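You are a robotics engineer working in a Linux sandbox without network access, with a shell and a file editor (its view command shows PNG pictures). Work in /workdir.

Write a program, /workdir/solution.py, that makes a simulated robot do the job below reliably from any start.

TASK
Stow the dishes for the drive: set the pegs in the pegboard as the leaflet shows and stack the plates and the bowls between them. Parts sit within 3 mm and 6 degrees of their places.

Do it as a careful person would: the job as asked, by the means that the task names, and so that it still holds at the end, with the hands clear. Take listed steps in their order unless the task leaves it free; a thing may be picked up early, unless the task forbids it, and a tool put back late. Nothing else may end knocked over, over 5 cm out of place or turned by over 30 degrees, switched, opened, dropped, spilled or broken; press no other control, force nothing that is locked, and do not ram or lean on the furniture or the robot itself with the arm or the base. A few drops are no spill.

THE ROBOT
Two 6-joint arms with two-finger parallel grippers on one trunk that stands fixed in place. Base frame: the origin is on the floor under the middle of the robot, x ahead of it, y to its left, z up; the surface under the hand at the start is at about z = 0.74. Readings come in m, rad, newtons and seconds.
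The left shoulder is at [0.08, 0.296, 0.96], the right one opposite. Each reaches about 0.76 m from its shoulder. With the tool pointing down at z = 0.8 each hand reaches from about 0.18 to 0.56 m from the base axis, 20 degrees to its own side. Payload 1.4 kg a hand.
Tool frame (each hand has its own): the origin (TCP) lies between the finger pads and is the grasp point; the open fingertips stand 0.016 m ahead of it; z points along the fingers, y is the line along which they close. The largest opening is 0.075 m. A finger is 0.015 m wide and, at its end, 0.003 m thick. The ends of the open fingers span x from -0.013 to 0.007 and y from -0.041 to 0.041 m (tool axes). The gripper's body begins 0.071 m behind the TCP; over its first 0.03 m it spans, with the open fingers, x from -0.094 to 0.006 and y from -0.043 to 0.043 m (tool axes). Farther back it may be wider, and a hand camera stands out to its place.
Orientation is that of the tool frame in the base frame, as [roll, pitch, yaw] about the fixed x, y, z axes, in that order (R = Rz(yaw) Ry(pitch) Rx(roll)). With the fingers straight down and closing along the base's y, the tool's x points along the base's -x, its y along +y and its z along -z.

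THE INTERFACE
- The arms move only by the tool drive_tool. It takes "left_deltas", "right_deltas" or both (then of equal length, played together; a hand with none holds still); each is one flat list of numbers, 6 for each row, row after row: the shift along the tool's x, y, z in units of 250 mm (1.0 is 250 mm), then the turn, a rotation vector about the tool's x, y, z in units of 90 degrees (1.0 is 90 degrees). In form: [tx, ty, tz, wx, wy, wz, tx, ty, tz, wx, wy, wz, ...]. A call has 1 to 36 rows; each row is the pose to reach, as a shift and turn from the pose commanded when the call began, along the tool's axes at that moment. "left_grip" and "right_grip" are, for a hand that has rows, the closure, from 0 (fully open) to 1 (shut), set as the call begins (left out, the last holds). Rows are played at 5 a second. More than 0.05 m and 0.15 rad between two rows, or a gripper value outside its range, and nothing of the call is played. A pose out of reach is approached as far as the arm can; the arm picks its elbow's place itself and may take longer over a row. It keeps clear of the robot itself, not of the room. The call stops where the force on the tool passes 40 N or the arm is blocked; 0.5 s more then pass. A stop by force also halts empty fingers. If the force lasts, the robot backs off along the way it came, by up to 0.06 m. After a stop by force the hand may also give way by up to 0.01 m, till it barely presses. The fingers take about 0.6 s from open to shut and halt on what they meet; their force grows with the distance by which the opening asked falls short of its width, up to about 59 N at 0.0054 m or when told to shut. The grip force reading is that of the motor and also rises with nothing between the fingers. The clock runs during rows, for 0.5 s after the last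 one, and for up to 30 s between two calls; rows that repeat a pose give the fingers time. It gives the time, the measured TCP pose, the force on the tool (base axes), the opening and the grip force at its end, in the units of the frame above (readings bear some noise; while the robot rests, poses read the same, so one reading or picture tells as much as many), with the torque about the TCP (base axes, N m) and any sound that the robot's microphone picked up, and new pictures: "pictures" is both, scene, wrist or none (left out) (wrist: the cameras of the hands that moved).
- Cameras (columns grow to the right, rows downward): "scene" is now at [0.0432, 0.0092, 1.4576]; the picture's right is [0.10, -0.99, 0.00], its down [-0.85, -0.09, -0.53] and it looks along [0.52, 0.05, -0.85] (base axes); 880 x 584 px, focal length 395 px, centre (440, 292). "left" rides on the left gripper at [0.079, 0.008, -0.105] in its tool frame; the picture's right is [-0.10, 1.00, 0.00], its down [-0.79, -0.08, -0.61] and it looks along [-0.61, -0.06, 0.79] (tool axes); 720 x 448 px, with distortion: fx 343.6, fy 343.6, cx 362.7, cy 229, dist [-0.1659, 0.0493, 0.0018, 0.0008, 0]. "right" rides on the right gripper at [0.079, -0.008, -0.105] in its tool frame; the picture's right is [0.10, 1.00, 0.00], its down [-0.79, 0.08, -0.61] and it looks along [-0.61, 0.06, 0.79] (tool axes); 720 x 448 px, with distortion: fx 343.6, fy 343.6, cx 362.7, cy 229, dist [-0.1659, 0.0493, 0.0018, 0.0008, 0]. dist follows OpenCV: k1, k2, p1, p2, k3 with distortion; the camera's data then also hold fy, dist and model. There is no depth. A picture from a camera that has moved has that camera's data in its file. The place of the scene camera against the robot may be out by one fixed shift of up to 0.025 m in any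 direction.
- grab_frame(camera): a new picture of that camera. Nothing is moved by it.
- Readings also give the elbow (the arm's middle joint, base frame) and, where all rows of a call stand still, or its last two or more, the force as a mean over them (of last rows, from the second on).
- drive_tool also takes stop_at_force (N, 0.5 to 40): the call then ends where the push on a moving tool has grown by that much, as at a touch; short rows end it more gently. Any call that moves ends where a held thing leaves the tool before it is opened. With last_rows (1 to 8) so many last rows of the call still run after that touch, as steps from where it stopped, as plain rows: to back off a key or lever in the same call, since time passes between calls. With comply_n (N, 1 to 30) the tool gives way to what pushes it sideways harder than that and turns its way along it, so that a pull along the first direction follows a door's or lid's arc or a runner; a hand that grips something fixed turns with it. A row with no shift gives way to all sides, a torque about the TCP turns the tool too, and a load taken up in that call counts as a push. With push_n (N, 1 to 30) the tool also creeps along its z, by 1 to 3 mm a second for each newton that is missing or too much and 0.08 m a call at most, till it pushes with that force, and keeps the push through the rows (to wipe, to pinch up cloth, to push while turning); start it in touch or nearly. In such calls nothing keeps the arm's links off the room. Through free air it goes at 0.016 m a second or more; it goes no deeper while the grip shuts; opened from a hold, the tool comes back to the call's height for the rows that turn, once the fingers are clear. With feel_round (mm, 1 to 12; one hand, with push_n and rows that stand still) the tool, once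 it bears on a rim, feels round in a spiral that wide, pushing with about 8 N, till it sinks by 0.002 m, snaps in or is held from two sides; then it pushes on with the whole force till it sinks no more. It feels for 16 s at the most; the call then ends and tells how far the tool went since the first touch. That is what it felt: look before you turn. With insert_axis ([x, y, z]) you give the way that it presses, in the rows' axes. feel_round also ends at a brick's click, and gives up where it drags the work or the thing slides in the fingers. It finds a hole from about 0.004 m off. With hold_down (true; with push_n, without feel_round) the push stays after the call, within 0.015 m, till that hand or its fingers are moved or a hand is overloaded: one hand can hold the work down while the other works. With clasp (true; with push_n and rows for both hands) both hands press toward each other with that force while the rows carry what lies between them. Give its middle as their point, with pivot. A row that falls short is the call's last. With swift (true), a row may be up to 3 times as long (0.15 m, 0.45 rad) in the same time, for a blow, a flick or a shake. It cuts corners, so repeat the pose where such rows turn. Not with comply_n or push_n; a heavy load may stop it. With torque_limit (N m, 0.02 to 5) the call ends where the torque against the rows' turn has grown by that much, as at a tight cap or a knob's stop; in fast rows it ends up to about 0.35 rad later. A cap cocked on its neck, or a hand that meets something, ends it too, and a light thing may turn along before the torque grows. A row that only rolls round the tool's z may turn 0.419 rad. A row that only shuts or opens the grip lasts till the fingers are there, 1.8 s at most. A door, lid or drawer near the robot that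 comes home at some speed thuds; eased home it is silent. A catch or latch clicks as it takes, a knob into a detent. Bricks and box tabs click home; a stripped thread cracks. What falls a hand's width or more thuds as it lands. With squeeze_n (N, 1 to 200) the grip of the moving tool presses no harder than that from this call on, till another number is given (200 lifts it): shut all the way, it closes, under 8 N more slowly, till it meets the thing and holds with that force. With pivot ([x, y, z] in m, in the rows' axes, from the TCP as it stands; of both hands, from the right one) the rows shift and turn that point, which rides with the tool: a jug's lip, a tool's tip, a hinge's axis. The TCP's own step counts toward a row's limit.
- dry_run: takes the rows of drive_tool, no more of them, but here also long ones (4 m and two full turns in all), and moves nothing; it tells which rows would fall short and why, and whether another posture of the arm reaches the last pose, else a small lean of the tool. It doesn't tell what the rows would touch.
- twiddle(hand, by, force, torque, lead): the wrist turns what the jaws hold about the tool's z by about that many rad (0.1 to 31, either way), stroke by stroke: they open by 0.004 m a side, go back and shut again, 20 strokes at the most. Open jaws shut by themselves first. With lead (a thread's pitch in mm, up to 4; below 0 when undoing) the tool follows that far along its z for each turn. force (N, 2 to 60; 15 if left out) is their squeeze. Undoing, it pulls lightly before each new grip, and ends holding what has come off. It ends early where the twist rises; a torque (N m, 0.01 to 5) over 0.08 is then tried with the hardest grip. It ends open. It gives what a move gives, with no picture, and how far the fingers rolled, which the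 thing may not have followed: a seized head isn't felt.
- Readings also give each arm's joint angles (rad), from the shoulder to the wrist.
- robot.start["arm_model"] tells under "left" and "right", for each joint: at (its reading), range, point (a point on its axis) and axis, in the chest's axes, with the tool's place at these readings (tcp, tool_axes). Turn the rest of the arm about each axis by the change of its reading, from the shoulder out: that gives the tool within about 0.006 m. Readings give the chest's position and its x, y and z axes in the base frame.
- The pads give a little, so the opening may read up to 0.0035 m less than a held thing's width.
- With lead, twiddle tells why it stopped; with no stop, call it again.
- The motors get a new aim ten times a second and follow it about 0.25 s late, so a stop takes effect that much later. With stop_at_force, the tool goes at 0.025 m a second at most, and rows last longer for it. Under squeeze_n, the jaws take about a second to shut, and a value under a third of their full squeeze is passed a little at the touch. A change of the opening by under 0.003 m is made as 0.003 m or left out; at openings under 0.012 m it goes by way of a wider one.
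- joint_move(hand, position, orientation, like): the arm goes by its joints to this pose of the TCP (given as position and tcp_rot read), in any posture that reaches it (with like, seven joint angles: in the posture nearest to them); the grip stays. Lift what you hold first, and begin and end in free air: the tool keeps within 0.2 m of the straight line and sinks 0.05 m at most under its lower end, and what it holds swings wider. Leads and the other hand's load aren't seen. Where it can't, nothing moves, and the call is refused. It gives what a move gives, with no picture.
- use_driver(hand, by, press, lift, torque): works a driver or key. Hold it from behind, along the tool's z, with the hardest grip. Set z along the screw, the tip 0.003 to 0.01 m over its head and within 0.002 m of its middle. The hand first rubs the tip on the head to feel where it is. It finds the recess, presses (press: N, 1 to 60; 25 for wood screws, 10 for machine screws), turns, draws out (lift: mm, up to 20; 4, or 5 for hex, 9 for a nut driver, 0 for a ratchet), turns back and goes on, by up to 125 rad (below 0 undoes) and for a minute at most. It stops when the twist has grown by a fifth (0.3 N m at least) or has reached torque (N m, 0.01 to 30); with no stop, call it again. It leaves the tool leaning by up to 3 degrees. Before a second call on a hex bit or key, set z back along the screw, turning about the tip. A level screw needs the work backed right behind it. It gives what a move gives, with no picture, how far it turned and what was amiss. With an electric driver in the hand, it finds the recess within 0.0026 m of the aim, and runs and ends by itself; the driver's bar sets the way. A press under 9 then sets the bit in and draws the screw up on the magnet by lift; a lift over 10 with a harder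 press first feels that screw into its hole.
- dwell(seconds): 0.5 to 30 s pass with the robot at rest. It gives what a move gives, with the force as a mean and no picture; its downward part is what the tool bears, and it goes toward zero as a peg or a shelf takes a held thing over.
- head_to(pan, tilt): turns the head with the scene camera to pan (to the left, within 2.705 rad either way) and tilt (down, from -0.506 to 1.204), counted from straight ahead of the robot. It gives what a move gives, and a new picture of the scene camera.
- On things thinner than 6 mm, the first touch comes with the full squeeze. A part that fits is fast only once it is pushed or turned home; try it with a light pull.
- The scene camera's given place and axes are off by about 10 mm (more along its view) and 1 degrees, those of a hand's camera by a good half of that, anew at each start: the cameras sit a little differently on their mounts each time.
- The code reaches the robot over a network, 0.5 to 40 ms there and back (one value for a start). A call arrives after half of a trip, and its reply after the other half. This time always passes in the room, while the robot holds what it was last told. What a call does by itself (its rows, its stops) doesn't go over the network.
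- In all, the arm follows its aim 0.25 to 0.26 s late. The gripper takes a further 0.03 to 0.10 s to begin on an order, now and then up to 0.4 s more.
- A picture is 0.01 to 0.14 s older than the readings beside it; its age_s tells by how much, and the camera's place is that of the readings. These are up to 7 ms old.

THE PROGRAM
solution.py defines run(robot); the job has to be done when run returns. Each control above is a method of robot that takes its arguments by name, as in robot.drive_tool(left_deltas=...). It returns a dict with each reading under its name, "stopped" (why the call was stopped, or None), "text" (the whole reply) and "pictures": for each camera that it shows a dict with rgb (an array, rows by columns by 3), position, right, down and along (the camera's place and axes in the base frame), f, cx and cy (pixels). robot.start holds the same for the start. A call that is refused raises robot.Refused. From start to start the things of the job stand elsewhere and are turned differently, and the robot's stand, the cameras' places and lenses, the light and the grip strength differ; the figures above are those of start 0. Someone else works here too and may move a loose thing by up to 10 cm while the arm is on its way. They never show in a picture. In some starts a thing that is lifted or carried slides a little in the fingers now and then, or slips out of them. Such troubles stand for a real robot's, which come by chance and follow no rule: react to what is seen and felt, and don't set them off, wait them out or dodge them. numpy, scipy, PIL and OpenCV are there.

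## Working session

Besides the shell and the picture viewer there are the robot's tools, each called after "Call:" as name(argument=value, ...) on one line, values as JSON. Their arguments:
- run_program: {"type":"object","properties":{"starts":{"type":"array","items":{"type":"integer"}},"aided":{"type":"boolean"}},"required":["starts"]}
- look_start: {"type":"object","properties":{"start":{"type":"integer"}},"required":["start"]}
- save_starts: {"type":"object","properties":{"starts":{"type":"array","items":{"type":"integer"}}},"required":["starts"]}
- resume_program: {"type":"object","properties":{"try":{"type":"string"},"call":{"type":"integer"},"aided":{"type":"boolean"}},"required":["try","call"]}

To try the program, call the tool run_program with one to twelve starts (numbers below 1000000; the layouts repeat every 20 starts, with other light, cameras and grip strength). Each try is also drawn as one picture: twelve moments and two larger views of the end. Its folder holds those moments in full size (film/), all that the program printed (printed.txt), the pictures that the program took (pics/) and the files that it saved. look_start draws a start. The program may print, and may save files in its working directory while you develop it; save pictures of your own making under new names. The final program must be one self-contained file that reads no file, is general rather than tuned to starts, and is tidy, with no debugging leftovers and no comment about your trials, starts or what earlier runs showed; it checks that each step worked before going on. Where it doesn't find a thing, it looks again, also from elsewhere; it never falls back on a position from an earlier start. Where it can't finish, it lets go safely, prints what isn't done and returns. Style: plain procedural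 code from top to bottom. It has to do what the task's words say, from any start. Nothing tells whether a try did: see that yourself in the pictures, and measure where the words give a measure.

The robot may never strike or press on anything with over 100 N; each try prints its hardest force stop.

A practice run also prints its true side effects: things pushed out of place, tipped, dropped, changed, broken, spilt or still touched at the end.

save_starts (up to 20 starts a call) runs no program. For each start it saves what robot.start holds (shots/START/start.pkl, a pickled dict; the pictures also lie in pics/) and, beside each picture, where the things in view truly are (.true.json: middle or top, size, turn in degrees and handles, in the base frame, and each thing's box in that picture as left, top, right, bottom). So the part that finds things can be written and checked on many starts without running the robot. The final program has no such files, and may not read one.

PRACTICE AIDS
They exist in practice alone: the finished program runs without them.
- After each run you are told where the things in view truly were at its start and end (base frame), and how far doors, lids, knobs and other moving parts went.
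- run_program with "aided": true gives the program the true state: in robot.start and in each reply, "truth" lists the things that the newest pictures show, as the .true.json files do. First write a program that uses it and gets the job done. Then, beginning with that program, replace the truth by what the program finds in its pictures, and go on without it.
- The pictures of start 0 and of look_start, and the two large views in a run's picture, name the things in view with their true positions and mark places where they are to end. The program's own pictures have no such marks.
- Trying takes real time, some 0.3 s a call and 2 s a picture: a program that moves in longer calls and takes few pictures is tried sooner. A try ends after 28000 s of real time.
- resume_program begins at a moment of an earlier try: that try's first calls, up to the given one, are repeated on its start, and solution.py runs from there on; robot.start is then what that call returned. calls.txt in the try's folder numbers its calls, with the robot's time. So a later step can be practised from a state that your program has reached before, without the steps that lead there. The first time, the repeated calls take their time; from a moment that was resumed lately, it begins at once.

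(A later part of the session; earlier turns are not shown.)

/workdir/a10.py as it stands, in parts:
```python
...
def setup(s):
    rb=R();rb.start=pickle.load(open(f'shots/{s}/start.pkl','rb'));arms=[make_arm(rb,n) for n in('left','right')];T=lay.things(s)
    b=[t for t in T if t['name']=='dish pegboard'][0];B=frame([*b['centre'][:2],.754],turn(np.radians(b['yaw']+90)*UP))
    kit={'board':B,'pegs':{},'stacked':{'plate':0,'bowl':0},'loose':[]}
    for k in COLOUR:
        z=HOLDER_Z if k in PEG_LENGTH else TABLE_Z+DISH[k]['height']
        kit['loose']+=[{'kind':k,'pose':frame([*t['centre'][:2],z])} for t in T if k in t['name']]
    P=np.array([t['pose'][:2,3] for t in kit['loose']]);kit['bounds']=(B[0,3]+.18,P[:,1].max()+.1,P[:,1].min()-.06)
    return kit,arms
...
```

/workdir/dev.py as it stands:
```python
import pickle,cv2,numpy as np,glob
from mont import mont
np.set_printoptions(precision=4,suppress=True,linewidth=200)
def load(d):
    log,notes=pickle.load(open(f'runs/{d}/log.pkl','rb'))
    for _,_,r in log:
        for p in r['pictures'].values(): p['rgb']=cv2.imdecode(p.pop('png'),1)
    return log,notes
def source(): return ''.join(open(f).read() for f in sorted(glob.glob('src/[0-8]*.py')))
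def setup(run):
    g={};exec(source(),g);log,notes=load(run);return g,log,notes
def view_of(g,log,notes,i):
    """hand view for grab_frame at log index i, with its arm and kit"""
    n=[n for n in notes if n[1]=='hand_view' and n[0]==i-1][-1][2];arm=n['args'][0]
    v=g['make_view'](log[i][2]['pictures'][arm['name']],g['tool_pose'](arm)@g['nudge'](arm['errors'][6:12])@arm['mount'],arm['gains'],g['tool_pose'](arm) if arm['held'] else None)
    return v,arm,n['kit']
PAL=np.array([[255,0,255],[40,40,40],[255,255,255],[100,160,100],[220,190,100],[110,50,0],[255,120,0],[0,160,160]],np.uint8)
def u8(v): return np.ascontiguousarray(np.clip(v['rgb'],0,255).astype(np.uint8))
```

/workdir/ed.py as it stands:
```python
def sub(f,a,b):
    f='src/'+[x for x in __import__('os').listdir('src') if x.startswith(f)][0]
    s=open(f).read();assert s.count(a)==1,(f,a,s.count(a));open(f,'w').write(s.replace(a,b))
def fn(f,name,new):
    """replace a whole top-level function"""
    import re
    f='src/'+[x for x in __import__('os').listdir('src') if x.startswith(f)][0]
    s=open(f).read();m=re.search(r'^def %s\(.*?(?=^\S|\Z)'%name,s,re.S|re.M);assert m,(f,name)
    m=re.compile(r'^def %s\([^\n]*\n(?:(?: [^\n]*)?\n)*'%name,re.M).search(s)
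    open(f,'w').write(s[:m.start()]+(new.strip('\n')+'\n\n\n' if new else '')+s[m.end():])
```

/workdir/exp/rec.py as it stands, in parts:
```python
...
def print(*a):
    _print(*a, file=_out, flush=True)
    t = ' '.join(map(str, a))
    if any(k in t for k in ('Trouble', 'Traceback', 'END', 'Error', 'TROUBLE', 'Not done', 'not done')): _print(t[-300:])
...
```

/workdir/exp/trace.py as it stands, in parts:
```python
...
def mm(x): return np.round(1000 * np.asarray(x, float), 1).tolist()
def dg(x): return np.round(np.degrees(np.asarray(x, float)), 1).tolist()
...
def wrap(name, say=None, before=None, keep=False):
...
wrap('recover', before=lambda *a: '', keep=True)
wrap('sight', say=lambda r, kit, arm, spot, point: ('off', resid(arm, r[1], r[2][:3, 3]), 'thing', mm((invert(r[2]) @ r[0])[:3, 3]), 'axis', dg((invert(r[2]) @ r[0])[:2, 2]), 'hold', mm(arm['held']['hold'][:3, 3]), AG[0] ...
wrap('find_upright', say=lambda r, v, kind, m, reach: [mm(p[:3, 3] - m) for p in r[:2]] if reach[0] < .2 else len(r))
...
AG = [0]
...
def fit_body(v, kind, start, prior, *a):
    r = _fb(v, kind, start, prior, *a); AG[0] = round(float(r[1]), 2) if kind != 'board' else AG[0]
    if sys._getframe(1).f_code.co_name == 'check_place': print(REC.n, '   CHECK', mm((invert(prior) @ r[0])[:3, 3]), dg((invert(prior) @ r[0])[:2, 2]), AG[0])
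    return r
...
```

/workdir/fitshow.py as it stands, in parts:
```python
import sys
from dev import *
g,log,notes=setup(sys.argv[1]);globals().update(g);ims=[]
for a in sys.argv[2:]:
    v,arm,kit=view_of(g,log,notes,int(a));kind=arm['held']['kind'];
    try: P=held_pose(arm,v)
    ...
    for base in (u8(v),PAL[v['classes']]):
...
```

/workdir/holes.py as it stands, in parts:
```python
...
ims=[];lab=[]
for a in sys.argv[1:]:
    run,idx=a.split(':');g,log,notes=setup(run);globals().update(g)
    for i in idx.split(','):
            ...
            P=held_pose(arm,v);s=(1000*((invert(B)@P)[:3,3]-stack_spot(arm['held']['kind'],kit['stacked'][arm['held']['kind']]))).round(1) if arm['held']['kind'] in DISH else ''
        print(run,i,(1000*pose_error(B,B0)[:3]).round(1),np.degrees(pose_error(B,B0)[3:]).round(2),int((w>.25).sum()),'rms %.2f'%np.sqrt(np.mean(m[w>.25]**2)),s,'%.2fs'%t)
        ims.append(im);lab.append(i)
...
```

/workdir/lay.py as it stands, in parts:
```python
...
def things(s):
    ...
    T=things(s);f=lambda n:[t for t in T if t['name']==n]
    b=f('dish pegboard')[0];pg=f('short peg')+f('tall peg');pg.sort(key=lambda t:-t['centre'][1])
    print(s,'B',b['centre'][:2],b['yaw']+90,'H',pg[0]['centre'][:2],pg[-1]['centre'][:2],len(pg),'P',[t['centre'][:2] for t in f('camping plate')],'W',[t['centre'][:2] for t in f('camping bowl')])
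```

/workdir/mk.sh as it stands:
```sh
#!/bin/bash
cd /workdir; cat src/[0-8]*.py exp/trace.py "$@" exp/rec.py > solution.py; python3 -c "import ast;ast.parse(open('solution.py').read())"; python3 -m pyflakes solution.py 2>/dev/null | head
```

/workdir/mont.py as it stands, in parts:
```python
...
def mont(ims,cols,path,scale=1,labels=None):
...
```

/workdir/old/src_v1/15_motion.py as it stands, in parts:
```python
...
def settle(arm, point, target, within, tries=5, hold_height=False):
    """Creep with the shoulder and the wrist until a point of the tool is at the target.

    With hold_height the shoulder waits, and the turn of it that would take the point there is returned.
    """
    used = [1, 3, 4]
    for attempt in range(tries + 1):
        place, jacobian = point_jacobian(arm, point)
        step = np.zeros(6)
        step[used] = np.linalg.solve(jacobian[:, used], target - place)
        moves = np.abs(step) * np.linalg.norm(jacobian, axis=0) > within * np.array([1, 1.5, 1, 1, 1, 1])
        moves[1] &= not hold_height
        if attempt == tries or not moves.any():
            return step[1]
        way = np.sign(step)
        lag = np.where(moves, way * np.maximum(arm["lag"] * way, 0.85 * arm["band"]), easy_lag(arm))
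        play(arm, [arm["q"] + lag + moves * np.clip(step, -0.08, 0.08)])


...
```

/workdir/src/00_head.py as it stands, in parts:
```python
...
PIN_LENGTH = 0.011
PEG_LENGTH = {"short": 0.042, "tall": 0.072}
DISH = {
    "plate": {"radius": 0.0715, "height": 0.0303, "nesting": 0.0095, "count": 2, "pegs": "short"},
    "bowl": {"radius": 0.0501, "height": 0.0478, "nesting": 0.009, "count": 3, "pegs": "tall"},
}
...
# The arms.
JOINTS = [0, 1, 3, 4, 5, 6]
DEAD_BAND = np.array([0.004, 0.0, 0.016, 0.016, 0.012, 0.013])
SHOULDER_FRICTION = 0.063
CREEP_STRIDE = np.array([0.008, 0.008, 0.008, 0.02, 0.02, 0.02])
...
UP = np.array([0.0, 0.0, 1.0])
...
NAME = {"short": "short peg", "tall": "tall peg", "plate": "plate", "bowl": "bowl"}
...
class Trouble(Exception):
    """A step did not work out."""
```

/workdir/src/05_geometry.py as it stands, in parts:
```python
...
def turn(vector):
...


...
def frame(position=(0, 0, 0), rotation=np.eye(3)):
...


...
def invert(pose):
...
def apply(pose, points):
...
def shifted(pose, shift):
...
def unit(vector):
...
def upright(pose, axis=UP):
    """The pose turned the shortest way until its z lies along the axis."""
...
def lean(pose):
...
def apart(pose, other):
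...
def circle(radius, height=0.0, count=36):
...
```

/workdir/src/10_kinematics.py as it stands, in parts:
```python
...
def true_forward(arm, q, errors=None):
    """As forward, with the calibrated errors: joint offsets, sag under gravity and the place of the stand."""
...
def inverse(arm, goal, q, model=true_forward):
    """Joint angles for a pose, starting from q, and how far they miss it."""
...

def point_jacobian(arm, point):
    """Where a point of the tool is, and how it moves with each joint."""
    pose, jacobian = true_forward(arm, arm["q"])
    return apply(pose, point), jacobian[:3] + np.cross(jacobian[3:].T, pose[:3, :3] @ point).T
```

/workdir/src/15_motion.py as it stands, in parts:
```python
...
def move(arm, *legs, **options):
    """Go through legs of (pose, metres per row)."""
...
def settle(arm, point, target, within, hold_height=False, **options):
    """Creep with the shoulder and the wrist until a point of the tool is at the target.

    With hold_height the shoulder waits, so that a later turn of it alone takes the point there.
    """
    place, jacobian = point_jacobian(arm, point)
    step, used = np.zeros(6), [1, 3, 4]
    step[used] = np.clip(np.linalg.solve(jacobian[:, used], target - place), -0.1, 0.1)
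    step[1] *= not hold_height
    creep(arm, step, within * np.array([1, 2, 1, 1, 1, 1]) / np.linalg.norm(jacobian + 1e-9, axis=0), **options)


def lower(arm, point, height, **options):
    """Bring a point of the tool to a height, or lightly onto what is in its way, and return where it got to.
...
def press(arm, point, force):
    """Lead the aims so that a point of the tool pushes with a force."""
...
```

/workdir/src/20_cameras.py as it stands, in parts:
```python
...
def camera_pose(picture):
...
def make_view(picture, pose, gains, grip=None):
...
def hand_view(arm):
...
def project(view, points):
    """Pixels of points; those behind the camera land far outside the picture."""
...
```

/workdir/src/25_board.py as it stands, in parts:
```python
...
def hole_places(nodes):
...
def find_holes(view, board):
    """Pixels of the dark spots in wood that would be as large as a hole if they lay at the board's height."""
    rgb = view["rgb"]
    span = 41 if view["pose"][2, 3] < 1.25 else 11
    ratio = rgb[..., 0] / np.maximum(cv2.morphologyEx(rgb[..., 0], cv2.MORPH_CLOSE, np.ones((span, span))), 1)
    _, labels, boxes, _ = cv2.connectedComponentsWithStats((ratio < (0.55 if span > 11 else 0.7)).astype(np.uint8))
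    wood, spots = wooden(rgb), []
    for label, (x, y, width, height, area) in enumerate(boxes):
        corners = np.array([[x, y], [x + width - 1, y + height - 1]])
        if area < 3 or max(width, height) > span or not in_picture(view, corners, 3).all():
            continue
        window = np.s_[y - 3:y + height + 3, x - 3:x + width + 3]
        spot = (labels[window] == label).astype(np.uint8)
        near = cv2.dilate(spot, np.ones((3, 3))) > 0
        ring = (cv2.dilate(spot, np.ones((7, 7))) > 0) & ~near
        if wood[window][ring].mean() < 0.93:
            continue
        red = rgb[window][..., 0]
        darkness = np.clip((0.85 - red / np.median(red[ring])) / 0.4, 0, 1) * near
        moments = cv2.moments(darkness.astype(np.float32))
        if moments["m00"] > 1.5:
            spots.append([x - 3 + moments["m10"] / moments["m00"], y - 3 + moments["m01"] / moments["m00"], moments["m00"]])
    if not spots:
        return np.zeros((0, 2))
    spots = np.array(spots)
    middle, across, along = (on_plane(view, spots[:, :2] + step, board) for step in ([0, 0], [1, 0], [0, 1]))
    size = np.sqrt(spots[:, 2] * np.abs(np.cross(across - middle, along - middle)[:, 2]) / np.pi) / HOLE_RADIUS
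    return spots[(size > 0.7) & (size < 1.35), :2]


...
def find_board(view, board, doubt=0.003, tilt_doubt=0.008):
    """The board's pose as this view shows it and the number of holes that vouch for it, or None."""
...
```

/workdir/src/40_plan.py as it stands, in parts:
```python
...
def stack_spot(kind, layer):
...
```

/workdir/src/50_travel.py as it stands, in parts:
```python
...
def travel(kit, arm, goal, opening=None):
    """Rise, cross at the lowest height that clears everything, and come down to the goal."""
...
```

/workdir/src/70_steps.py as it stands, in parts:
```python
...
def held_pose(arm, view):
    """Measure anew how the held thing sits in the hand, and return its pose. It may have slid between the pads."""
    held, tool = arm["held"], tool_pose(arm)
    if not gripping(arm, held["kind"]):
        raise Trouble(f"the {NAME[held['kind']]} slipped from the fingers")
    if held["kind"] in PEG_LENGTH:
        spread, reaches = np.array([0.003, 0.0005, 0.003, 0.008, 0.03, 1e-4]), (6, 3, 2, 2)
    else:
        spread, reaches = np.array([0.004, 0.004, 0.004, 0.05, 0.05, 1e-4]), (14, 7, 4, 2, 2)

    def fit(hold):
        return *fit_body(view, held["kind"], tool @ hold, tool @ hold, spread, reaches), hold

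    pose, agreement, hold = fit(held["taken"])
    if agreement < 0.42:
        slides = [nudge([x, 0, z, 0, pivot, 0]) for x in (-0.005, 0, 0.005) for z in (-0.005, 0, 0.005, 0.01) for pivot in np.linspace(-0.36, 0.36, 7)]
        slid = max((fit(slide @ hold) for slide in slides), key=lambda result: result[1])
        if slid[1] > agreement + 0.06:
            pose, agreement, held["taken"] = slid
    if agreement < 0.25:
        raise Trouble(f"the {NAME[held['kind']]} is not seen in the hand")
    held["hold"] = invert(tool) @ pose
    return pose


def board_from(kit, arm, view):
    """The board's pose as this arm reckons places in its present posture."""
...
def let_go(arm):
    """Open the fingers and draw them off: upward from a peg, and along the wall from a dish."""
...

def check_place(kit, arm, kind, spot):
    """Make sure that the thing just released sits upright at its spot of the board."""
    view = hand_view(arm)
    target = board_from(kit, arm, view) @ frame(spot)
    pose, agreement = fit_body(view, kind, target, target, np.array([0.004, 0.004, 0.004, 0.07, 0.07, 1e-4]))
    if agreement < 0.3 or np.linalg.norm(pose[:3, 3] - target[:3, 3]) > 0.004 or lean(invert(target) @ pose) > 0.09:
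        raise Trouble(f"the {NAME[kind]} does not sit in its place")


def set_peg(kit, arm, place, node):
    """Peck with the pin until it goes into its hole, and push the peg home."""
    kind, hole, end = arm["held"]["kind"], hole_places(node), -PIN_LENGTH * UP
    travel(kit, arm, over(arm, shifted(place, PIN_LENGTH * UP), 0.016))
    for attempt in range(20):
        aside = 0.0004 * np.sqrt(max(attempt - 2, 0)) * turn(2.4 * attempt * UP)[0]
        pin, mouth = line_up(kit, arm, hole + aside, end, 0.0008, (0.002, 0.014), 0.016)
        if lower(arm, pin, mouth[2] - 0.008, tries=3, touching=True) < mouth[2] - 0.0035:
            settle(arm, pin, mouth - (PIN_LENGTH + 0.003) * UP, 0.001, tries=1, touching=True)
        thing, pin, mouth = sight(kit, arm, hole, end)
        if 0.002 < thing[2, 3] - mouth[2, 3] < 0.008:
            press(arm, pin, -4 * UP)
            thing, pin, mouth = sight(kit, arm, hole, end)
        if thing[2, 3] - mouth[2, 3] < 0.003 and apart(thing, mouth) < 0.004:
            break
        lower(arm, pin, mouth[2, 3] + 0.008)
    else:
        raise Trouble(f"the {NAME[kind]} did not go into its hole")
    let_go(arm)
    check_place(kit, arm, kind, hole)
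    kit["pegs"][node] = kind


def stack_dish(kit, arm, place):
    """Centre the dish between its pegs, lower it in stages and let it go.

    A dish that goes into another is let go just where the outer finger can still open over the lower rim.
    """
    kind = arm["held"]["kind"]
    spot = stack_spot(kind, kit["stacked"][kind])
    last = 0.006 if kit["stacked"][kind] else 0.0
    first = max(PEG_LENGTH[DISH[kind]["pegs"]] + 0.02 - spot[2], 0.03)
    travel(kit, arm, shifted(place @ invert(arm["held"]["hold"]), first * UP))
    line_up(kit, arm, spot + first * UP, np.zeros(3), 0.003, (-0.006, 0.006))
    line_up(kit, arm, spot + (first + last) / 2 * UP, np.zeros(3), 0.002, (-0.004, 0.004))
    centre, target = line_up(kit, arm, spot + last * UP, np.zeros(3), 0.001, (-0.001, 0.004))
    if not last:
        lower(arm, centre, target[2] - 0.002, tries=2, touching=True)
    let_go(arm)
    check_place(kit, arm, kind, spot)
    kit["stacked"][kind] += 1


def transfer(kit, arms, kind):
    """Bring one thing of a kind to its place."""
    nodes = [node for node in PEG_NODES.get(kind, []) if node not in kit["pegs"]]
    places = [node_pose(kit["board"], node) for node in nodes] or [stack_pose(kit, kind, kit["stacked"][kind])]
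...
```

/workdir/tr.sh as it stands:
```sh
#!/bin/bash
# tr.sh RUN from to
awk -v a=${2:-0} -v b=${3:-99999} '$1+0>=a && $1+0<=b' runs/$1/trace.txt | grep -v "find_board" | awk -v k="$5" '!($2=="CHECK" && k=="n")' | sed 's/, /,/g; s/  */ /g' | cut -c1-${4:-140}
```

View /workdir/tmp/a.png

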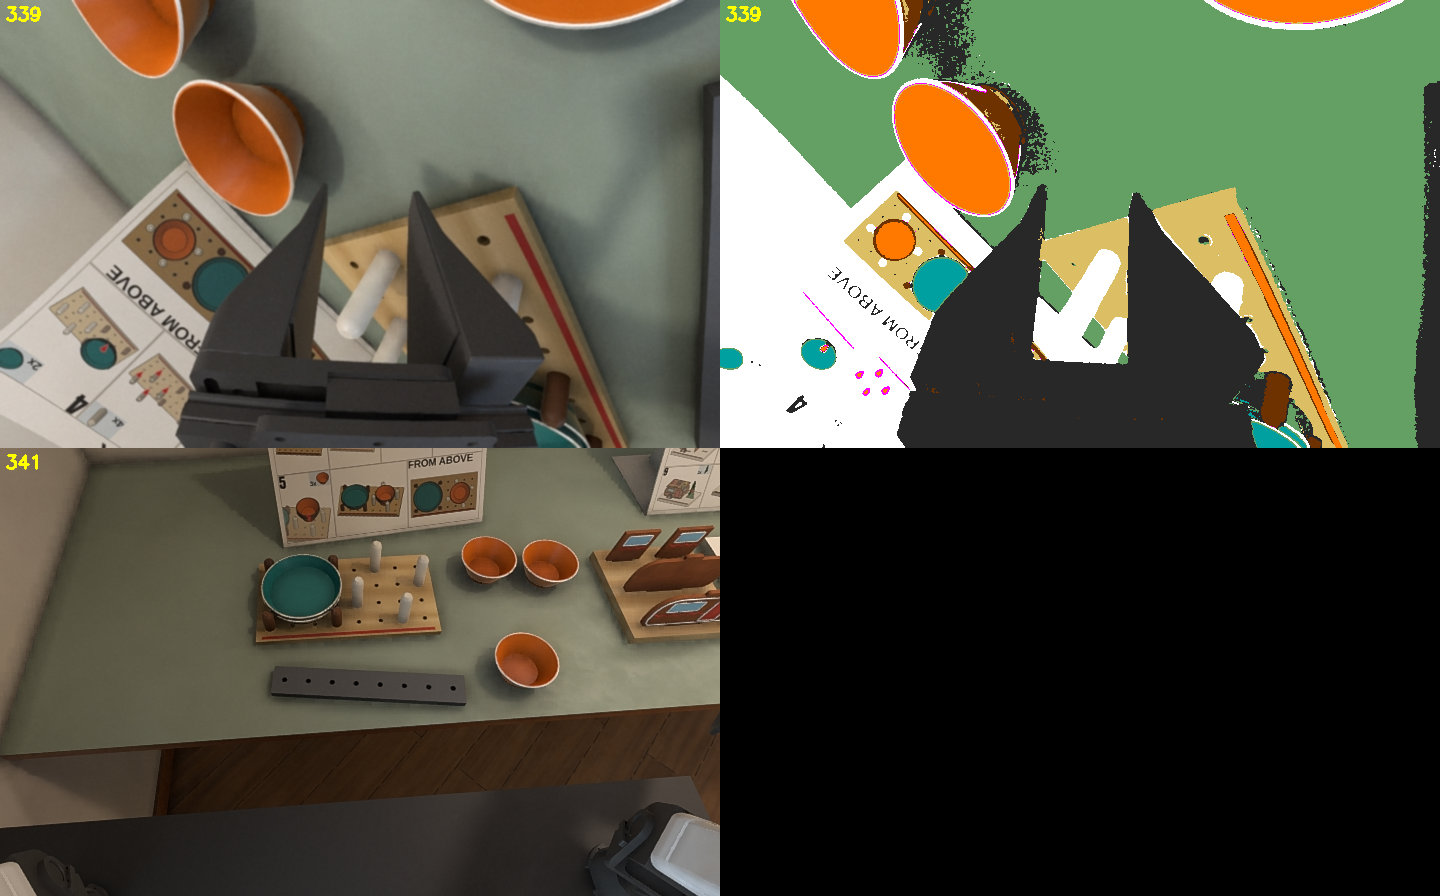

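```bash
cd /workdir && cat > slides.py <<'EOF'
import sys,pickle,glob,numpy as np
from dev import source
exec(source())
for d in sorted(sum((glob.glob('runs/'+a+'*') for a in sys.argv[1:]),[]),key=lambda d:(d[:9],len(d),d)):
    log,notes=pickle.load(open(d+'/log.pkl','rb'));o=[]
    st=[n for n in notes if n[1] in('set_peg','stack_dish')];en=[n for n in notes if n[1] in('let_go','recover')]
    for a in st:
        b=[n for n in en if n[0]>=a[0]]
        if not b: continue
        nm=a[2]['args'][1]['name'];h0=a[2]['args'][1]['held'];h1=[x for x in b[0][2]['arms'] if x['name']==nm][0]['held']
        if not h1: continue
        e=invert(h0['hold'])@h1['hold'];o.append('%s%.0f/%.0f'%(h0['kind'][0],1000*np.linalg.norm(e[:3,3]),np.degrees(lean(e))))
    print(d[5:],' '.join(o))
EOF
python3 slides.py 018; python3 - <<'EOF'
from dev import *
g,log,notes=setup('018_start5');globals().update(g);ims=[]
for i in (3,7):
    p=log[i][2]['pictures']['scene'];v=make_view(p,camera_pose(p),np.ones(3));H=find_holes(v,frame([.55,.05,.754]))
    c=np.int32(project(v,[.624,.168,.754]));o=c-[110,70];im=cv2.resize(p['rgb'][o[1]:o[1]+140,o[0]:o[0]+220],None,fx=4,fy=4,interpolation=cv2.INTER_CUBIC)
    for h in H: cv2.circle(im,tuple(np.int32((h-o+.5)*4).tolist()),12,(255,0,0),1)
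    ims.append(im)
mont(ims,2,'tmp/a.png',1)
EOF
```

```text
018_start0 s1/0 s1/0 s1/0 s1/1 t1/0 t0/0 t1/0 t1/0 t1/0 p2/1 p3/1 b2/1 b1/1 b3/0
018_start1 s1/0 s1/1 s1/0 s1/0 t1/0 t1/0 t1/1 t1/1 p2/1 p2/1 b2/0 b1/1 b2/0
018_start2 s2/0 s2/1 s1/1 s4/0 t2/0 t2/1 t1/0 t1/0 p2/1 p6/4 b2/1 b2/1 b1/2
018_start3 s1/0 s1/0 s1/1 s3/0 t1/0 t1/0 t0/1 t0/1 p5/1 p4/1 b2/1 b2/1 b3/1
018_start5 
018_start13 s1/0 s1/0 s1/1 s1/1 t1/1 t1/0 t2/0 t2/1 p2/1 p2/0 b4/1 b2/1 b1/1
018_start16 s1/0 s2/7 s1/0 s1/0 t1/0 t1/0 t2/0 t2/0 p2/1 p4/1 b1/0 b1/0 b2/0
018_start19 s1/0 s3/20 s1/0 s1/0 t0/0 t1/0 t1/0 t1/0 p2/1 p3/1 b1/1 b1/1 b3/2
```

View /workdir/tmp/a.png

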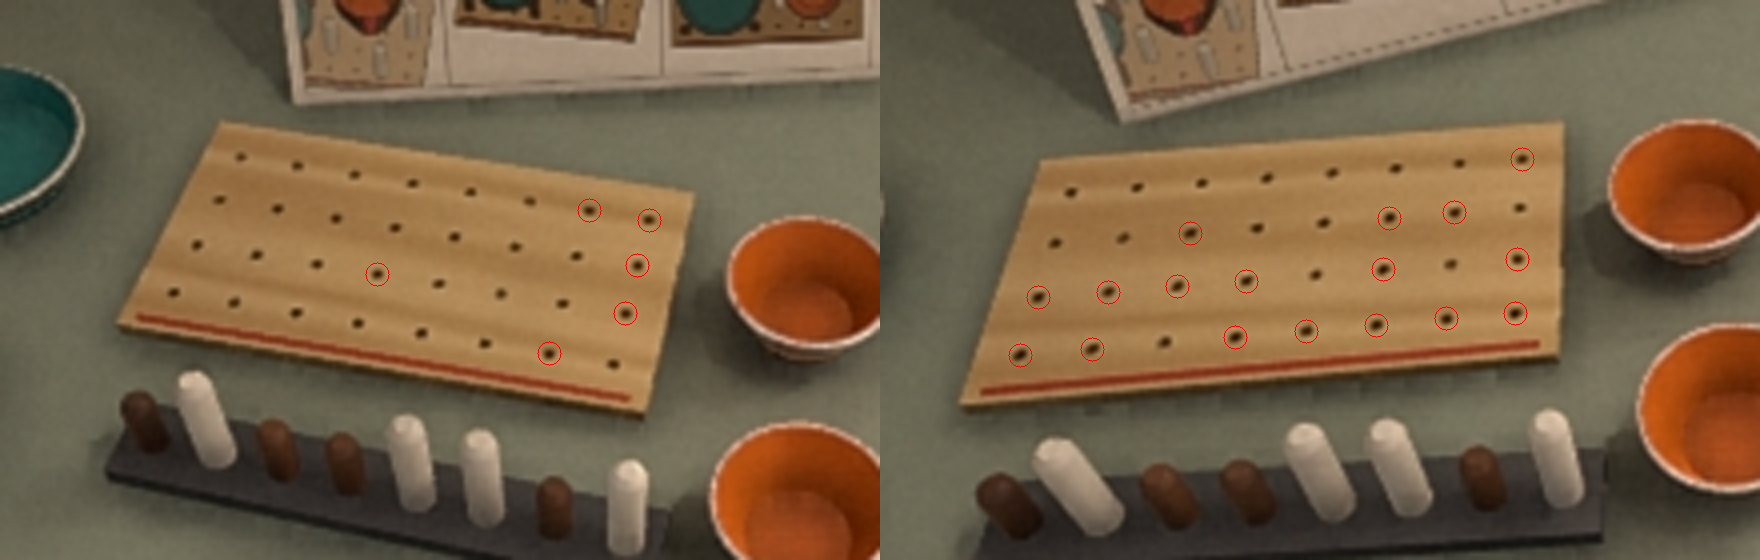

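```bash
cd /workdir && ./tr.sh 018_start19 46 82 150 | grep -v settle; ./tr.sh 018_start16 49 98 150 | grep sight | cut -c1-130; cat > b7.py <<'EOF'
from dev import *
import lay
src=source()
V=[]
for s in range(20):
    p=pickle.load(open(f'shots/{s}/start.pkl','rb'))['pictures']['scene'];V.append((s,p))
for d in sorted(glob.glob('runs/018*')):
    log,notes=load(d[5:]);V.append((int(d.split('start')[1]),log[3][2]['pictures']['scene']))
for th,lo in (('0.7','0.7'),('0.8','0.45'),('0.85','0.35')):
    exec(src.replace('else 0.7)','else %s)'%th).replace('size > 0.7','size > '+lo));o=[]
    for s,p in V:
        v=make_view(p,camera_pose(p),np.ones(3));B,c=find_board(v,frame([.55,.05,.754]),.05,.02);b=[t for t in lay.things(s) if 'pegboard' in t['name']][0]
        o.append('%d/%d%s'%(c,len(find_holes(v,frame([.55,.05,.754]))),'!' if B is not None and np.linalg.norm(B[:2,3]-b['centre'][:2])>.035 else ''))
    print(th,lo,' '.join(o))
EOF
python3 b7.py
```

```text
46 track_board ([0.9,-0.1,2.6],[-0.1,-0.2,-0.0])
46 CHECK [-0.1,-0.1,0.2] [-0.4,0.1] 1.0
46 transfer ======== short t=81 real=108
46 plan ('left',4.3,[404.8,224.4,756.1],[683.7,85.1,754.0],-55.0)
49 find_upright [[-0.4,-0.8,-1.2],[-0.4,-0.8,-1.2]]
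52 set_fingers (18.7,50.1)
56 sight ('off',([-4.3,0.5],-18.1),'thing',[8.3,-1.2,29.0],'axis',[-5.9,0.9],'hold',[17.5,-0.1,26.9],0.12)
62 sight ('off',([-3.9,2.1],-23.2),'thing',[9.9,-3.2,34.1],'axis',[-3.1,0.6],'hold',[17.5,-0.1,26.8],0.0)
71 sight ('off',([-0.7,-1.1],-8.6),'thing',[3.0,0.5,19.6],'axis',[-1.1,-0.2],'hold',[17.4,-0.1,26.8],0.0)
73 sight ('off',([-0.6,-0.4],-8.7),'thing',[2.9,-0.2,19.7],'axis',[-1.5,-0.1],'hold',[17.4,-0.1,26.8],0.0)
75 lower (746.5,'off',2.1,[684.3,83.0,748.6])
77 sight ('off',([-8.3,2.3],9.3),'thing',[2.6,-0.1,1.4],'axis',[-15.0,2.5],'hold',[16.7,-0.0,27.1],0.0)
77 let_go [685.1,82.5,754.8]
79 set_fingers (30.6,0.1)
81 track_board ([1.3,0.6,2.8],[-0.1,-0.1,-0.0])
81 CHECK [-0.5,0.3,0.3] [0.2,-0.0] 0.98
81 transfer ======== short t=131 real=182
81 plan ('left',1.5,[417.6,144.9,756.1],[577.3,217.3,754.0],-20.0)
61 sight ('off',([-1.5,3.1],-17.4),'thing',[5.4,-6.3,28.4],'axis',[-1.0,0.9],'hold',[16.6,-0.2,27.6],0.14)
70 sight ('off',([-1.0,0.2],-8.8),'thing',[3.3,-2.0,19.8],'axis',[-0.1,-0.0],'hold',[16.7,-0.3,27.5],0.42)
75 sight ('off',([0.7,-1.2],-6.7),'thing',[1.2,-0.1,17.7],'axis',[0.4,-0.4],'hold',[16.8,-0.3,27.5],0.18)
80 sight ('off',([-0.0,-0.7],-6.1),'thing',[1.7,-0.5,17.1],'axis',[0.3,-0.2],'hold',[16.7,-0.3,27.5],0.17)
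84 sight ('off',([-0.4,-0.8],-0.0),'thing',[0.6,0.7,11.0],'axis',[0.7,-0.5],'hold',[16.7,-0.3,27.5],0.42)
88 sight ('off',([-1.9,0.7],-4.7),'thing',[3.1,-1.7,15.7],'axis',[0.1,0.2],'hold',[16.7,-0.3,27.6],0.18)
92 sight ('off',([-0.3,-0.6],-3.5),'thing',[1.4,-0.2,14.5],'axis',[0.4,-0.1],'hold',[16.6,-0.3,27.7],0.19)
96 sight ('off',([-6.2,3.5],10.1),'thing',[1.9,-1.0,0.8],'axis',[-5.6,4.5],'hold',[16.1,-0.3,28.2],0.13)
0.7 0.7 32/34 27/31 32/34 28/30 31/32 7/8 29/29 25/45 22/24 31/34 29/31 22/24 22/24 26/27 19/21! 22/22 18/20! 21/23 26/26 26/29 32/34 32/36 32/34 32/35 31/34 32/34 32/34 6/8
0.8 0.45 32/37 24/28 32/33 28/35 31/33 22/23 32/35 25/39 22/27 31/33 32/36 22/25 22/24 26/27 19/24! 22/23 18/21! 21/23 26/28 27/29 32/37 32/37 32/35 32/35 32/34 32/33 32/38 29/33
0.85 0.35 32/44 24/27 32/34 28/33 32/41 22/23 32/33 25/34 22/27 31/33 32/35 22/24 22/24 26/27 19/24! 22/24 17/20! 20/23 26/29 27/29 32/45 32/34 32/33 32/36 32/34 32/37 32/40 29/32
```

```bash
cd /workdir && python3 - <<'EOF'
from ed import *
sub('25','(0.55 if span > 11 else 0.7)','(0.55 if span > 11 else 0.8)')
sub('25','(size > 0.7)','(size > (0.7 if span > 11 else 0.4))')
EOF
python3 fitshow.py 018_start19 73 77; cp tmp/a.png tmp/b.png; python3 fitshow.py 018_start16 92 96; python3 -c "
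import cv2,numpy as np
cv2.imwrite('tmp/a.png',np.vstack([cv2.imread('tmp/b.png'),cv2.imread('tmp/a.png')]))"
```

```text
(no output)
```

View /workdir/tmp/a.png

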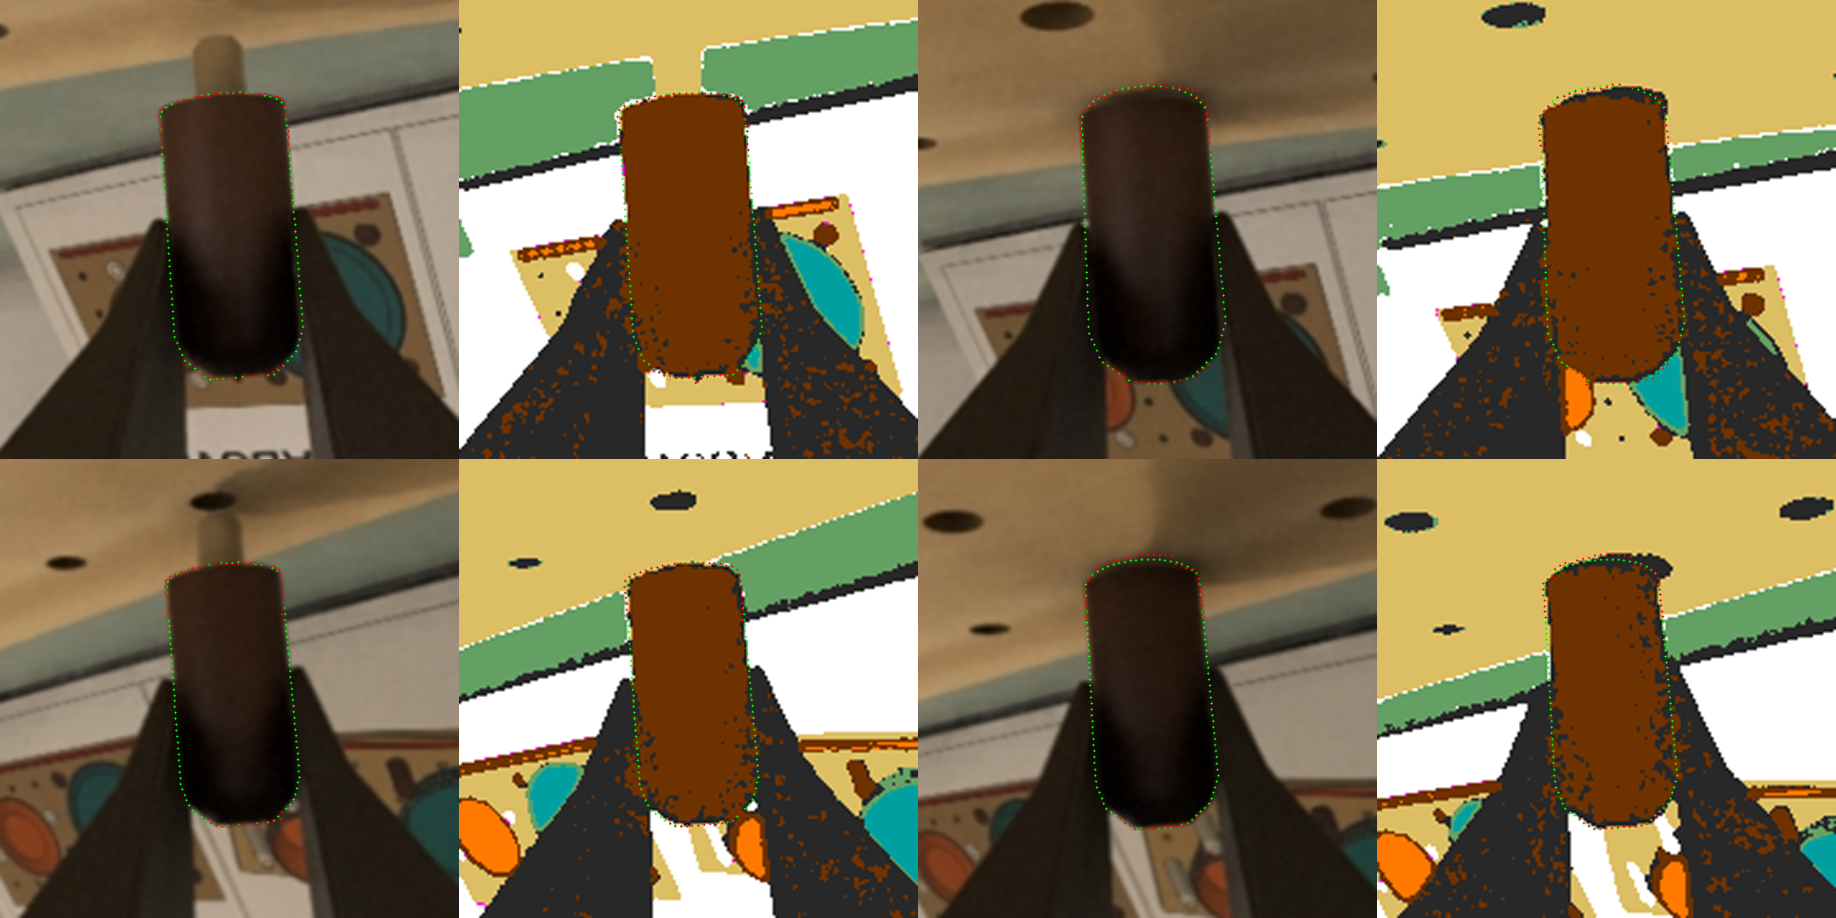

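```bash
cd /workdir && sed -i 's/^for a in sys.argv\[1:\]:/for a in sys.argv[1:]:\n    pass/; s/run,idx=a.split/rn,idx=a.split/; s/setup(run)/setup(rn)/; s/print(run,i/print(rn,i/' holes.py && python3 holes.py 018_start0:268,273,275,279; ./tr.sh 018_start0 284 320 150 | grep -v settle
```

```text
018_start0 268 [-0.5 -4.   1. ] [-0.2  -0.02  0.07] 60 rms 0.36  0.05s
018_start0 273 [-1.  -3.9  0.7] [-0.22  0.07  0.11] 66 rms 0.29  0.05s
018_start0 275 [-2.2 -4.4 -0.7] [-0.13  0.22  0.07] 68 rms 0.35  0.05s
018_start0 279 [ 2.6 -4.9  0.9] [-0.12 -0.05  0.01] 24 rms 0.68  0.05s
284 find_upright [[1.5,-2.0,-3.2]]
288 set_fingers (18.7,59.0)
292 sight ('off',([-2.1,-0.8],-17.2),'thing',[6.8,3.4,28.2],'axis',[-1.7,-1.5],'hold',[26.9,0.8,52.4],0.57)
299 sight ('off',([-0.7,-0.9],-7.5),'thing',[3.0,2.1,18.5],'axis',[-0.7,-0.8],'hold',[26.8,0.7,52.5],0.57)
304 sight ('off',([0.3,-0.6],-6.6),'thing',[1.6,1.7,17.7],'axis',[-0.5,-0.6],'hold',[26.8,0.7,52.5],0.57)
307 lower (745.5,'off',1.5,[570.5,7.0,746.9])
309 sight ('off',([-3.3,-2.1],8.1),'thing',[0.6,0.4,2.9],'axis',[0.1,0.1],'hold',[26.8,0.7,52.5],0.54)
311 sight ('off',([-3.5,-2.1],10.9),'thing',[-0.1,-0.1,0.1],'axis',[0.3,0.2],'hold',[27.0,0.7,52.3],0.55)
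311 let_go [568.2,7.6,751.6]
313 set_fingers (31.7,0.0)
315 CHECK [-0.2,0.0,0.2] [-0.2,-0.1] 0.97
315 transfer ======== tall t=410 real=645
315 plan ('left',0.7,[382.2,205.9,755.8],[528.6,123.7,754.0],-15.0)
319 find_upright [[-0.8,-1.2,0.3]]
```

View /workdir/tmp/a.png

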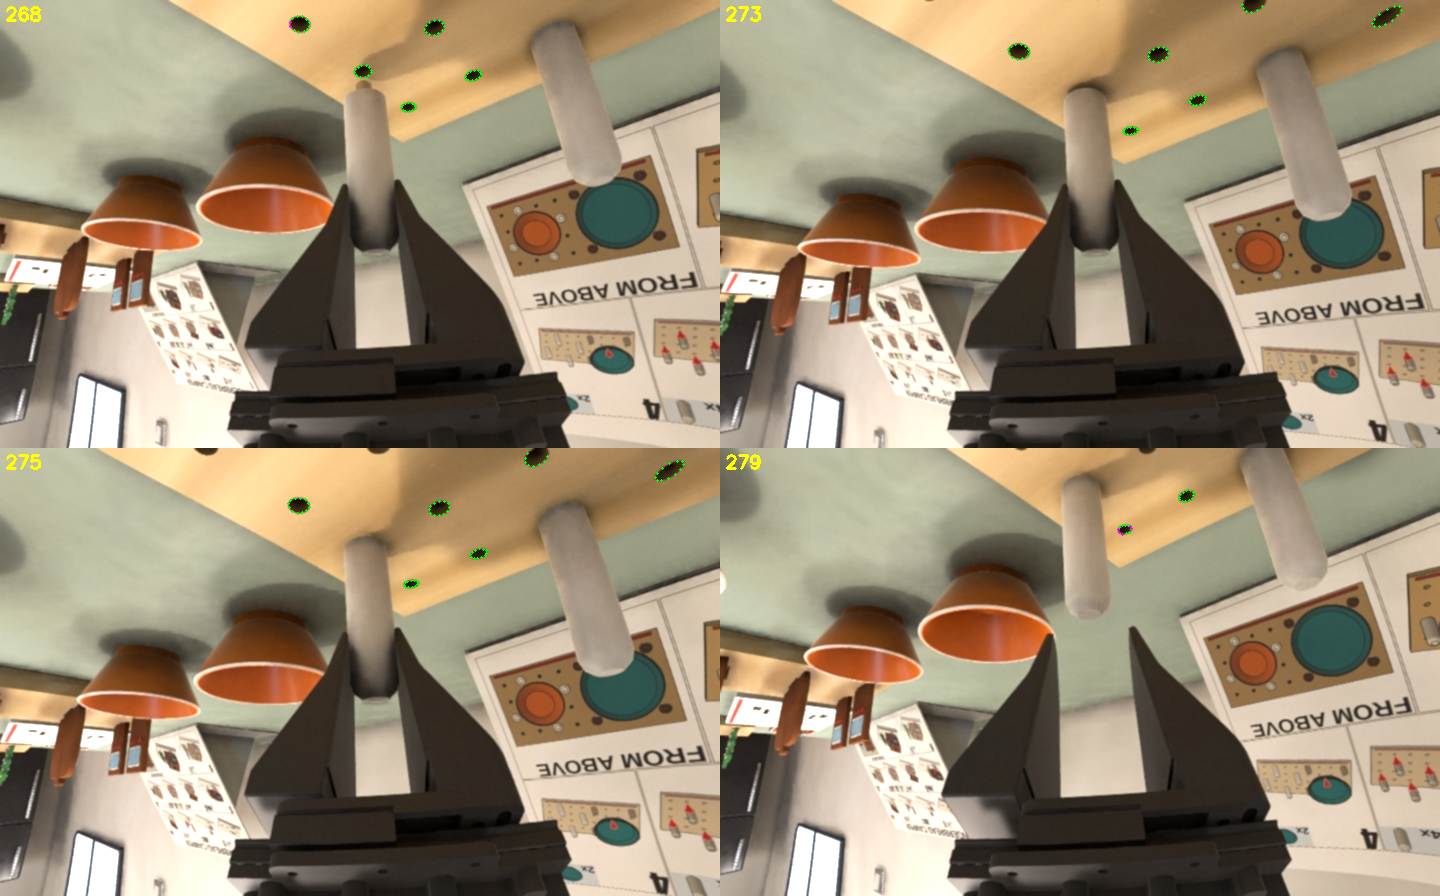

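```bash
cd /workdir && python3 - <<'EOF'
from ed import *
sub('00','"nesting": 0.0095','"nesting": 0.0092')
sub('00','"nesting": 0.009,','"nesting": 0.01,')
sub('70','''        slid = max((fit(slide @ hold) for slide in slides), key=lambda result: result[1])
        if slid[1] > agreement + 0.06:
            pose, agreement, held["taken"] = slid''','''        slid = max((fit(slide @ hold) for slide in slides), key=lambda result: result[1] - 0.25 * lean(invert(pose) @ result[0]))
        if slid[1] > agreement + 0.06 + 0.25 * lean(invert(pose) @ slid[0]):
            pose, agreement, held["taken"] = slid''')
fn('70','over','''
def over(arm, place, height, plumb=False):
    """The tool's pose from which a turn of the shoulder alone brings the held thing down to its place.

    With plumb the thing is straight above its place, and the wrist has to help.
    """
    hold = arm["held"]["hold"]
    q = inverse(arm, place @ invert(hold), arm["q"])[0]
    jacobian = point_jacobian(arm, hold[:3, 3], q)[1]
    if plumb:
        q[CREEPING] += np.linalg.solve(jacobian[:, CREEPING], height * UP)
    else:
        q[1] += height / jacobian[2, 1]
    return true_forward(arm, q)[0]
''')
sub('10','''def point_jacobian(arm, point):''','''def point_jacobian(arm, point, q=None):''')
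sub('10','''    pose, jacobian = true_forward(arm, arm["q"])
    return apply''','''    pose, jacobian = true_forward(arm, arm["q"] if q is None else q)
    return apply''')
sub('00','JOINTS = [0, 1, 3, 4, 5, 6]\n','JOINTS = [0, 1, 3, 4, 5, 6]\nCREEPING = [1, 3, 4]\n')
sub('15','''    step, used = np.zeros(6), [1, 3, 4]
    step[used] = np.clip(np.linalg.solve(jacobian[:, used], target - place), -0.1, 0.1)''','''    step = np.zeros(6)
    step[CREEPING] = np.clip(np.linalg.solve(jacobian[:, CREEPING], target - place), -0.1, 0.1)''')
fn('70','sight','''
def sight(kit, arm, seat):
    """Take a picture, and return the poses of the held thing and of a seat that is given in the board's frame."""
    view = hand_view(arm)
    return held_pose(arm, view), board_from(kit, arm, view) @ seat
''')
fn('70','line_up','''
def line_up(kit, arm, seat, point, within, heights, clear=0.0):
    """Aim by sight, till a turn of the shoulder would lower a point of the held thing to where it is in a seat.

    The point ends within the range of heights above that target, and wide corrections are made clear above it.
    Returns the point in the tool frame and its target.
    """
    for _ in range(8):
        thing, goal = sight(kit, arm, seat)
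        tip, target = apply(arm["held"]["hold"], point), apply(goal, point)
        place, jacobian = point_jacobian(arm, tip)
        gap, arc = place - target, jacobian[:, 1] / jacobian[2, 1]
        miss = np.linalg.norm(gap - arc * gap[2])
        if lean(invert(goal) @ thing) > 0.06 or miss > 0.007:
            if clear and gap[2] < clear / 2:
                lower(arm, tip, target[2] + clear)
            move(arm, (over(arm, frame(goal[:3, 3], upright(thing, goal[:3, 2])[:3, :3]), clear), 0.004), rest=3)
        elif not heights[0] < gap[2] < heights[1]:
            settle(arm, tip, target + arc * np.mean(heights), 0.001)
        elif miss < within:
            break
        settle(arm, tip, target, 0.0005, hold_height=True)
    if miss > within + 0.003:
        raise Trouble(f"the {NAME[arm['held']['kind']]} could not be lined up")
    return tip, target
''')
fn('70','check_place','''
def check_place(kit, arm, kind, spot):
    """Make sure that the thing just released sits upright at its spot of the board. Its distance is seen less well."""
    view = hand_view(arm)
    seat = board_from(kit, arm, view) @ frame(spot)
    pose, agreement = fit_body(view, kind, seat, seat, np.array([0.004, 0.004, 0.004, 0.07, 0.07, 1e-4]))
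    off, ray = pose[:3, 3] - seat[:3, 3], unit(seat[:3, 3] - view["pose"][:3, 3])
    if agreement < 0.3 or np.linalg.norm(off - 0.5 * (off @ ray) * ray) > 0.0035 or lean(invert(seat) @ pose) > 0.09:
        raise Trouble(f"the {NAME[kind]} does not sit in its place")
''')
fn('70','set_peg','''
def set_peg(kit, arm, place, node):
    """Peck with the pin until it goes into its hole, and push the peg home."""
    kind, hole, end = arm["held"]["kind"], hole_places(node), -PIN_LENGTH * UP
    travel(kit, arm, over(arm, shifted(place, -end), 0.016))
    for attempt in range(20):
        aside = 0.0004 * np.sqrt(max(attempt - 2, 0)) * turn(2.4 * attempt * UP)[0]
        pin, mouth = line_up(kit, arm, frame(hole + aside - end), end, 0.0008, (0.002, 0.014), 0.016)
        if lower(arm, pin, mouth[2] - 0.008, tries=3, touching=True) < mouth[2] - 0.0035:
            settle(arm, pin, mouth + end - 0.003 * UP, 0.001, tries=1, touching=True)
        thing, seat = sight(kit, arm, frame(hole))
        if 0.002 < thing[2, 3] - seat[2, 3] < 0.008:
            press(arm, pin, -4 * UP)
            thing, seat = sight(kit, arm, frame(hole))
        if thing[2, 3] - seat[2, 3] < 0.003 and apart(thing, seat) < 0.004:
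            break
        lower(arm, pin, seat[2, 3] + 0.008)
    else:
        raise Trouble(f"the {NAME[kind]} did not go into its hole")
    let_go(arm)
    check_place(kit, arm, kind, hole)
    kit["pegs"][node] = kind
''')
fn('70','stack_dish','''
def stack_dish(kit, arm, place):
    """Centre the dish between its pegs, lower it in stages and let it go.

    A dish that goes into another is let go just where the outer finger can still open over the lower rim.
    """
    kind = arm["held"]["kind"]
    spot, foot = stack_spot(kind, kit["stacked"][kind]), -DISH[kind]["height"] * UP
    last = 0.005 if kit["stacked"][kind] else 0.0
    first = max(PEG_LENGTH[DISH[kind]["pegs"]] + 0.02 - spot[2], 0.03)
    travel(kit, arm, over(arm, place, first, plumb=True))
    held_pose(arm, hand_view(arm))
    move(arm, (over(arm, place, first, plumb=True), 0.004), rest=3)
    for height, within, slack in ((first, 0.003, 0.006), ((first + last) / 2, 0.002, 0.004)):
        seat = invert(kit["board"]) @ over(arm, place, height, plumb=True) @ arm["held"]["hold"]
        line_up(kit, arm, frame(spot + height * UP, seat[:3, :3]), np.zeros(3), within, (-slack, slack))
    tip, target = line_up(kit, arm, frame(spot + last * UP), foot, 0.0008, (-0.001, 0.004))
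    if not last:
        lower(arm, tip, target[2] - 0.002, tries=2, touching=True)
    let_go(arm)
    check_place(kit, arm, kind, spot)
    kit["stacked"][kind] += 1
''')
s=open('exp/trace.py').read()
i=s.index("wrap('sight'");j=s.index('\n',i)
s=s[:i]+"wrap('sight', say=lambda r, kit, arm, seat: ('thing', mm((invert(r[1]) @ r[0])[:3, 3]), 'axis', dg((invert(r[1]) @ r[0])[:2, 2]), 'hold', mm(arm['held']['hold'][:3, 3]), AG[0]))"+s[j:]
s=s.replace("AG[0] = round(float(r[1]), 2) if kind != 'board' else AG[0]","AG[0] = round(float(r[1]), 2) if kind != 'board' and sys._getframe(2).f_code.co_name != '<genexpr>' else AG[0]")
open('exp/trace.py','w').write(s)
EOF
./mk.sh; cat pecks.py
```

```text
import sys,re,pickle,numpy as np
for run in sys.argv[1:]:
    log,notes=pickle.load(open(f'runs/{run}/log.pkl','rb'));out=[];last=None
    L=open(f'runs/{run}/trace.txt').read().split('\n')
    for k,l in enumerate(L):
        if '====' in l: out.append('\n'+l.split()[3])
        m=re.match(r"(\d+) +sight \('off', \(\[(.*?), (.*?)\], (.*?)\)",l)
        if m: last=m.groups()
        m=re.match(r"(\d+) +lower \(([\d.]+), 'off', ([-\d.]+)",l)
        if m and float(m.group(2))<753:
            i=int(m.group(1));j=next((j for j in range(i+1,len(log)) if log[j][0]=='grab_frame'),None)
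            z='?'
            if j and 'truth' in log[j][2]:
                h=[n for n in notes if n[1]=='hand_view' and n[0]==j-1][-1][2]['args'][0];P=log[j-1][2][h['name']+'_position']
                T=[t for t in log[j][2]['truth'] if t['name'].endswith(' peg')]
                if T: t=min(T,key=lambda t:np.linalg.norm(np.array(t['centre'])-P));z=round(1000*t['centre'][2]-(769.5 if 'short' in t['name'] else 784.5))
            out.append(f'{i}:({last[1]},{last[2]},{last[3]})off{m.group(3)}z{z}')
    print(run,' '.join(out))
```

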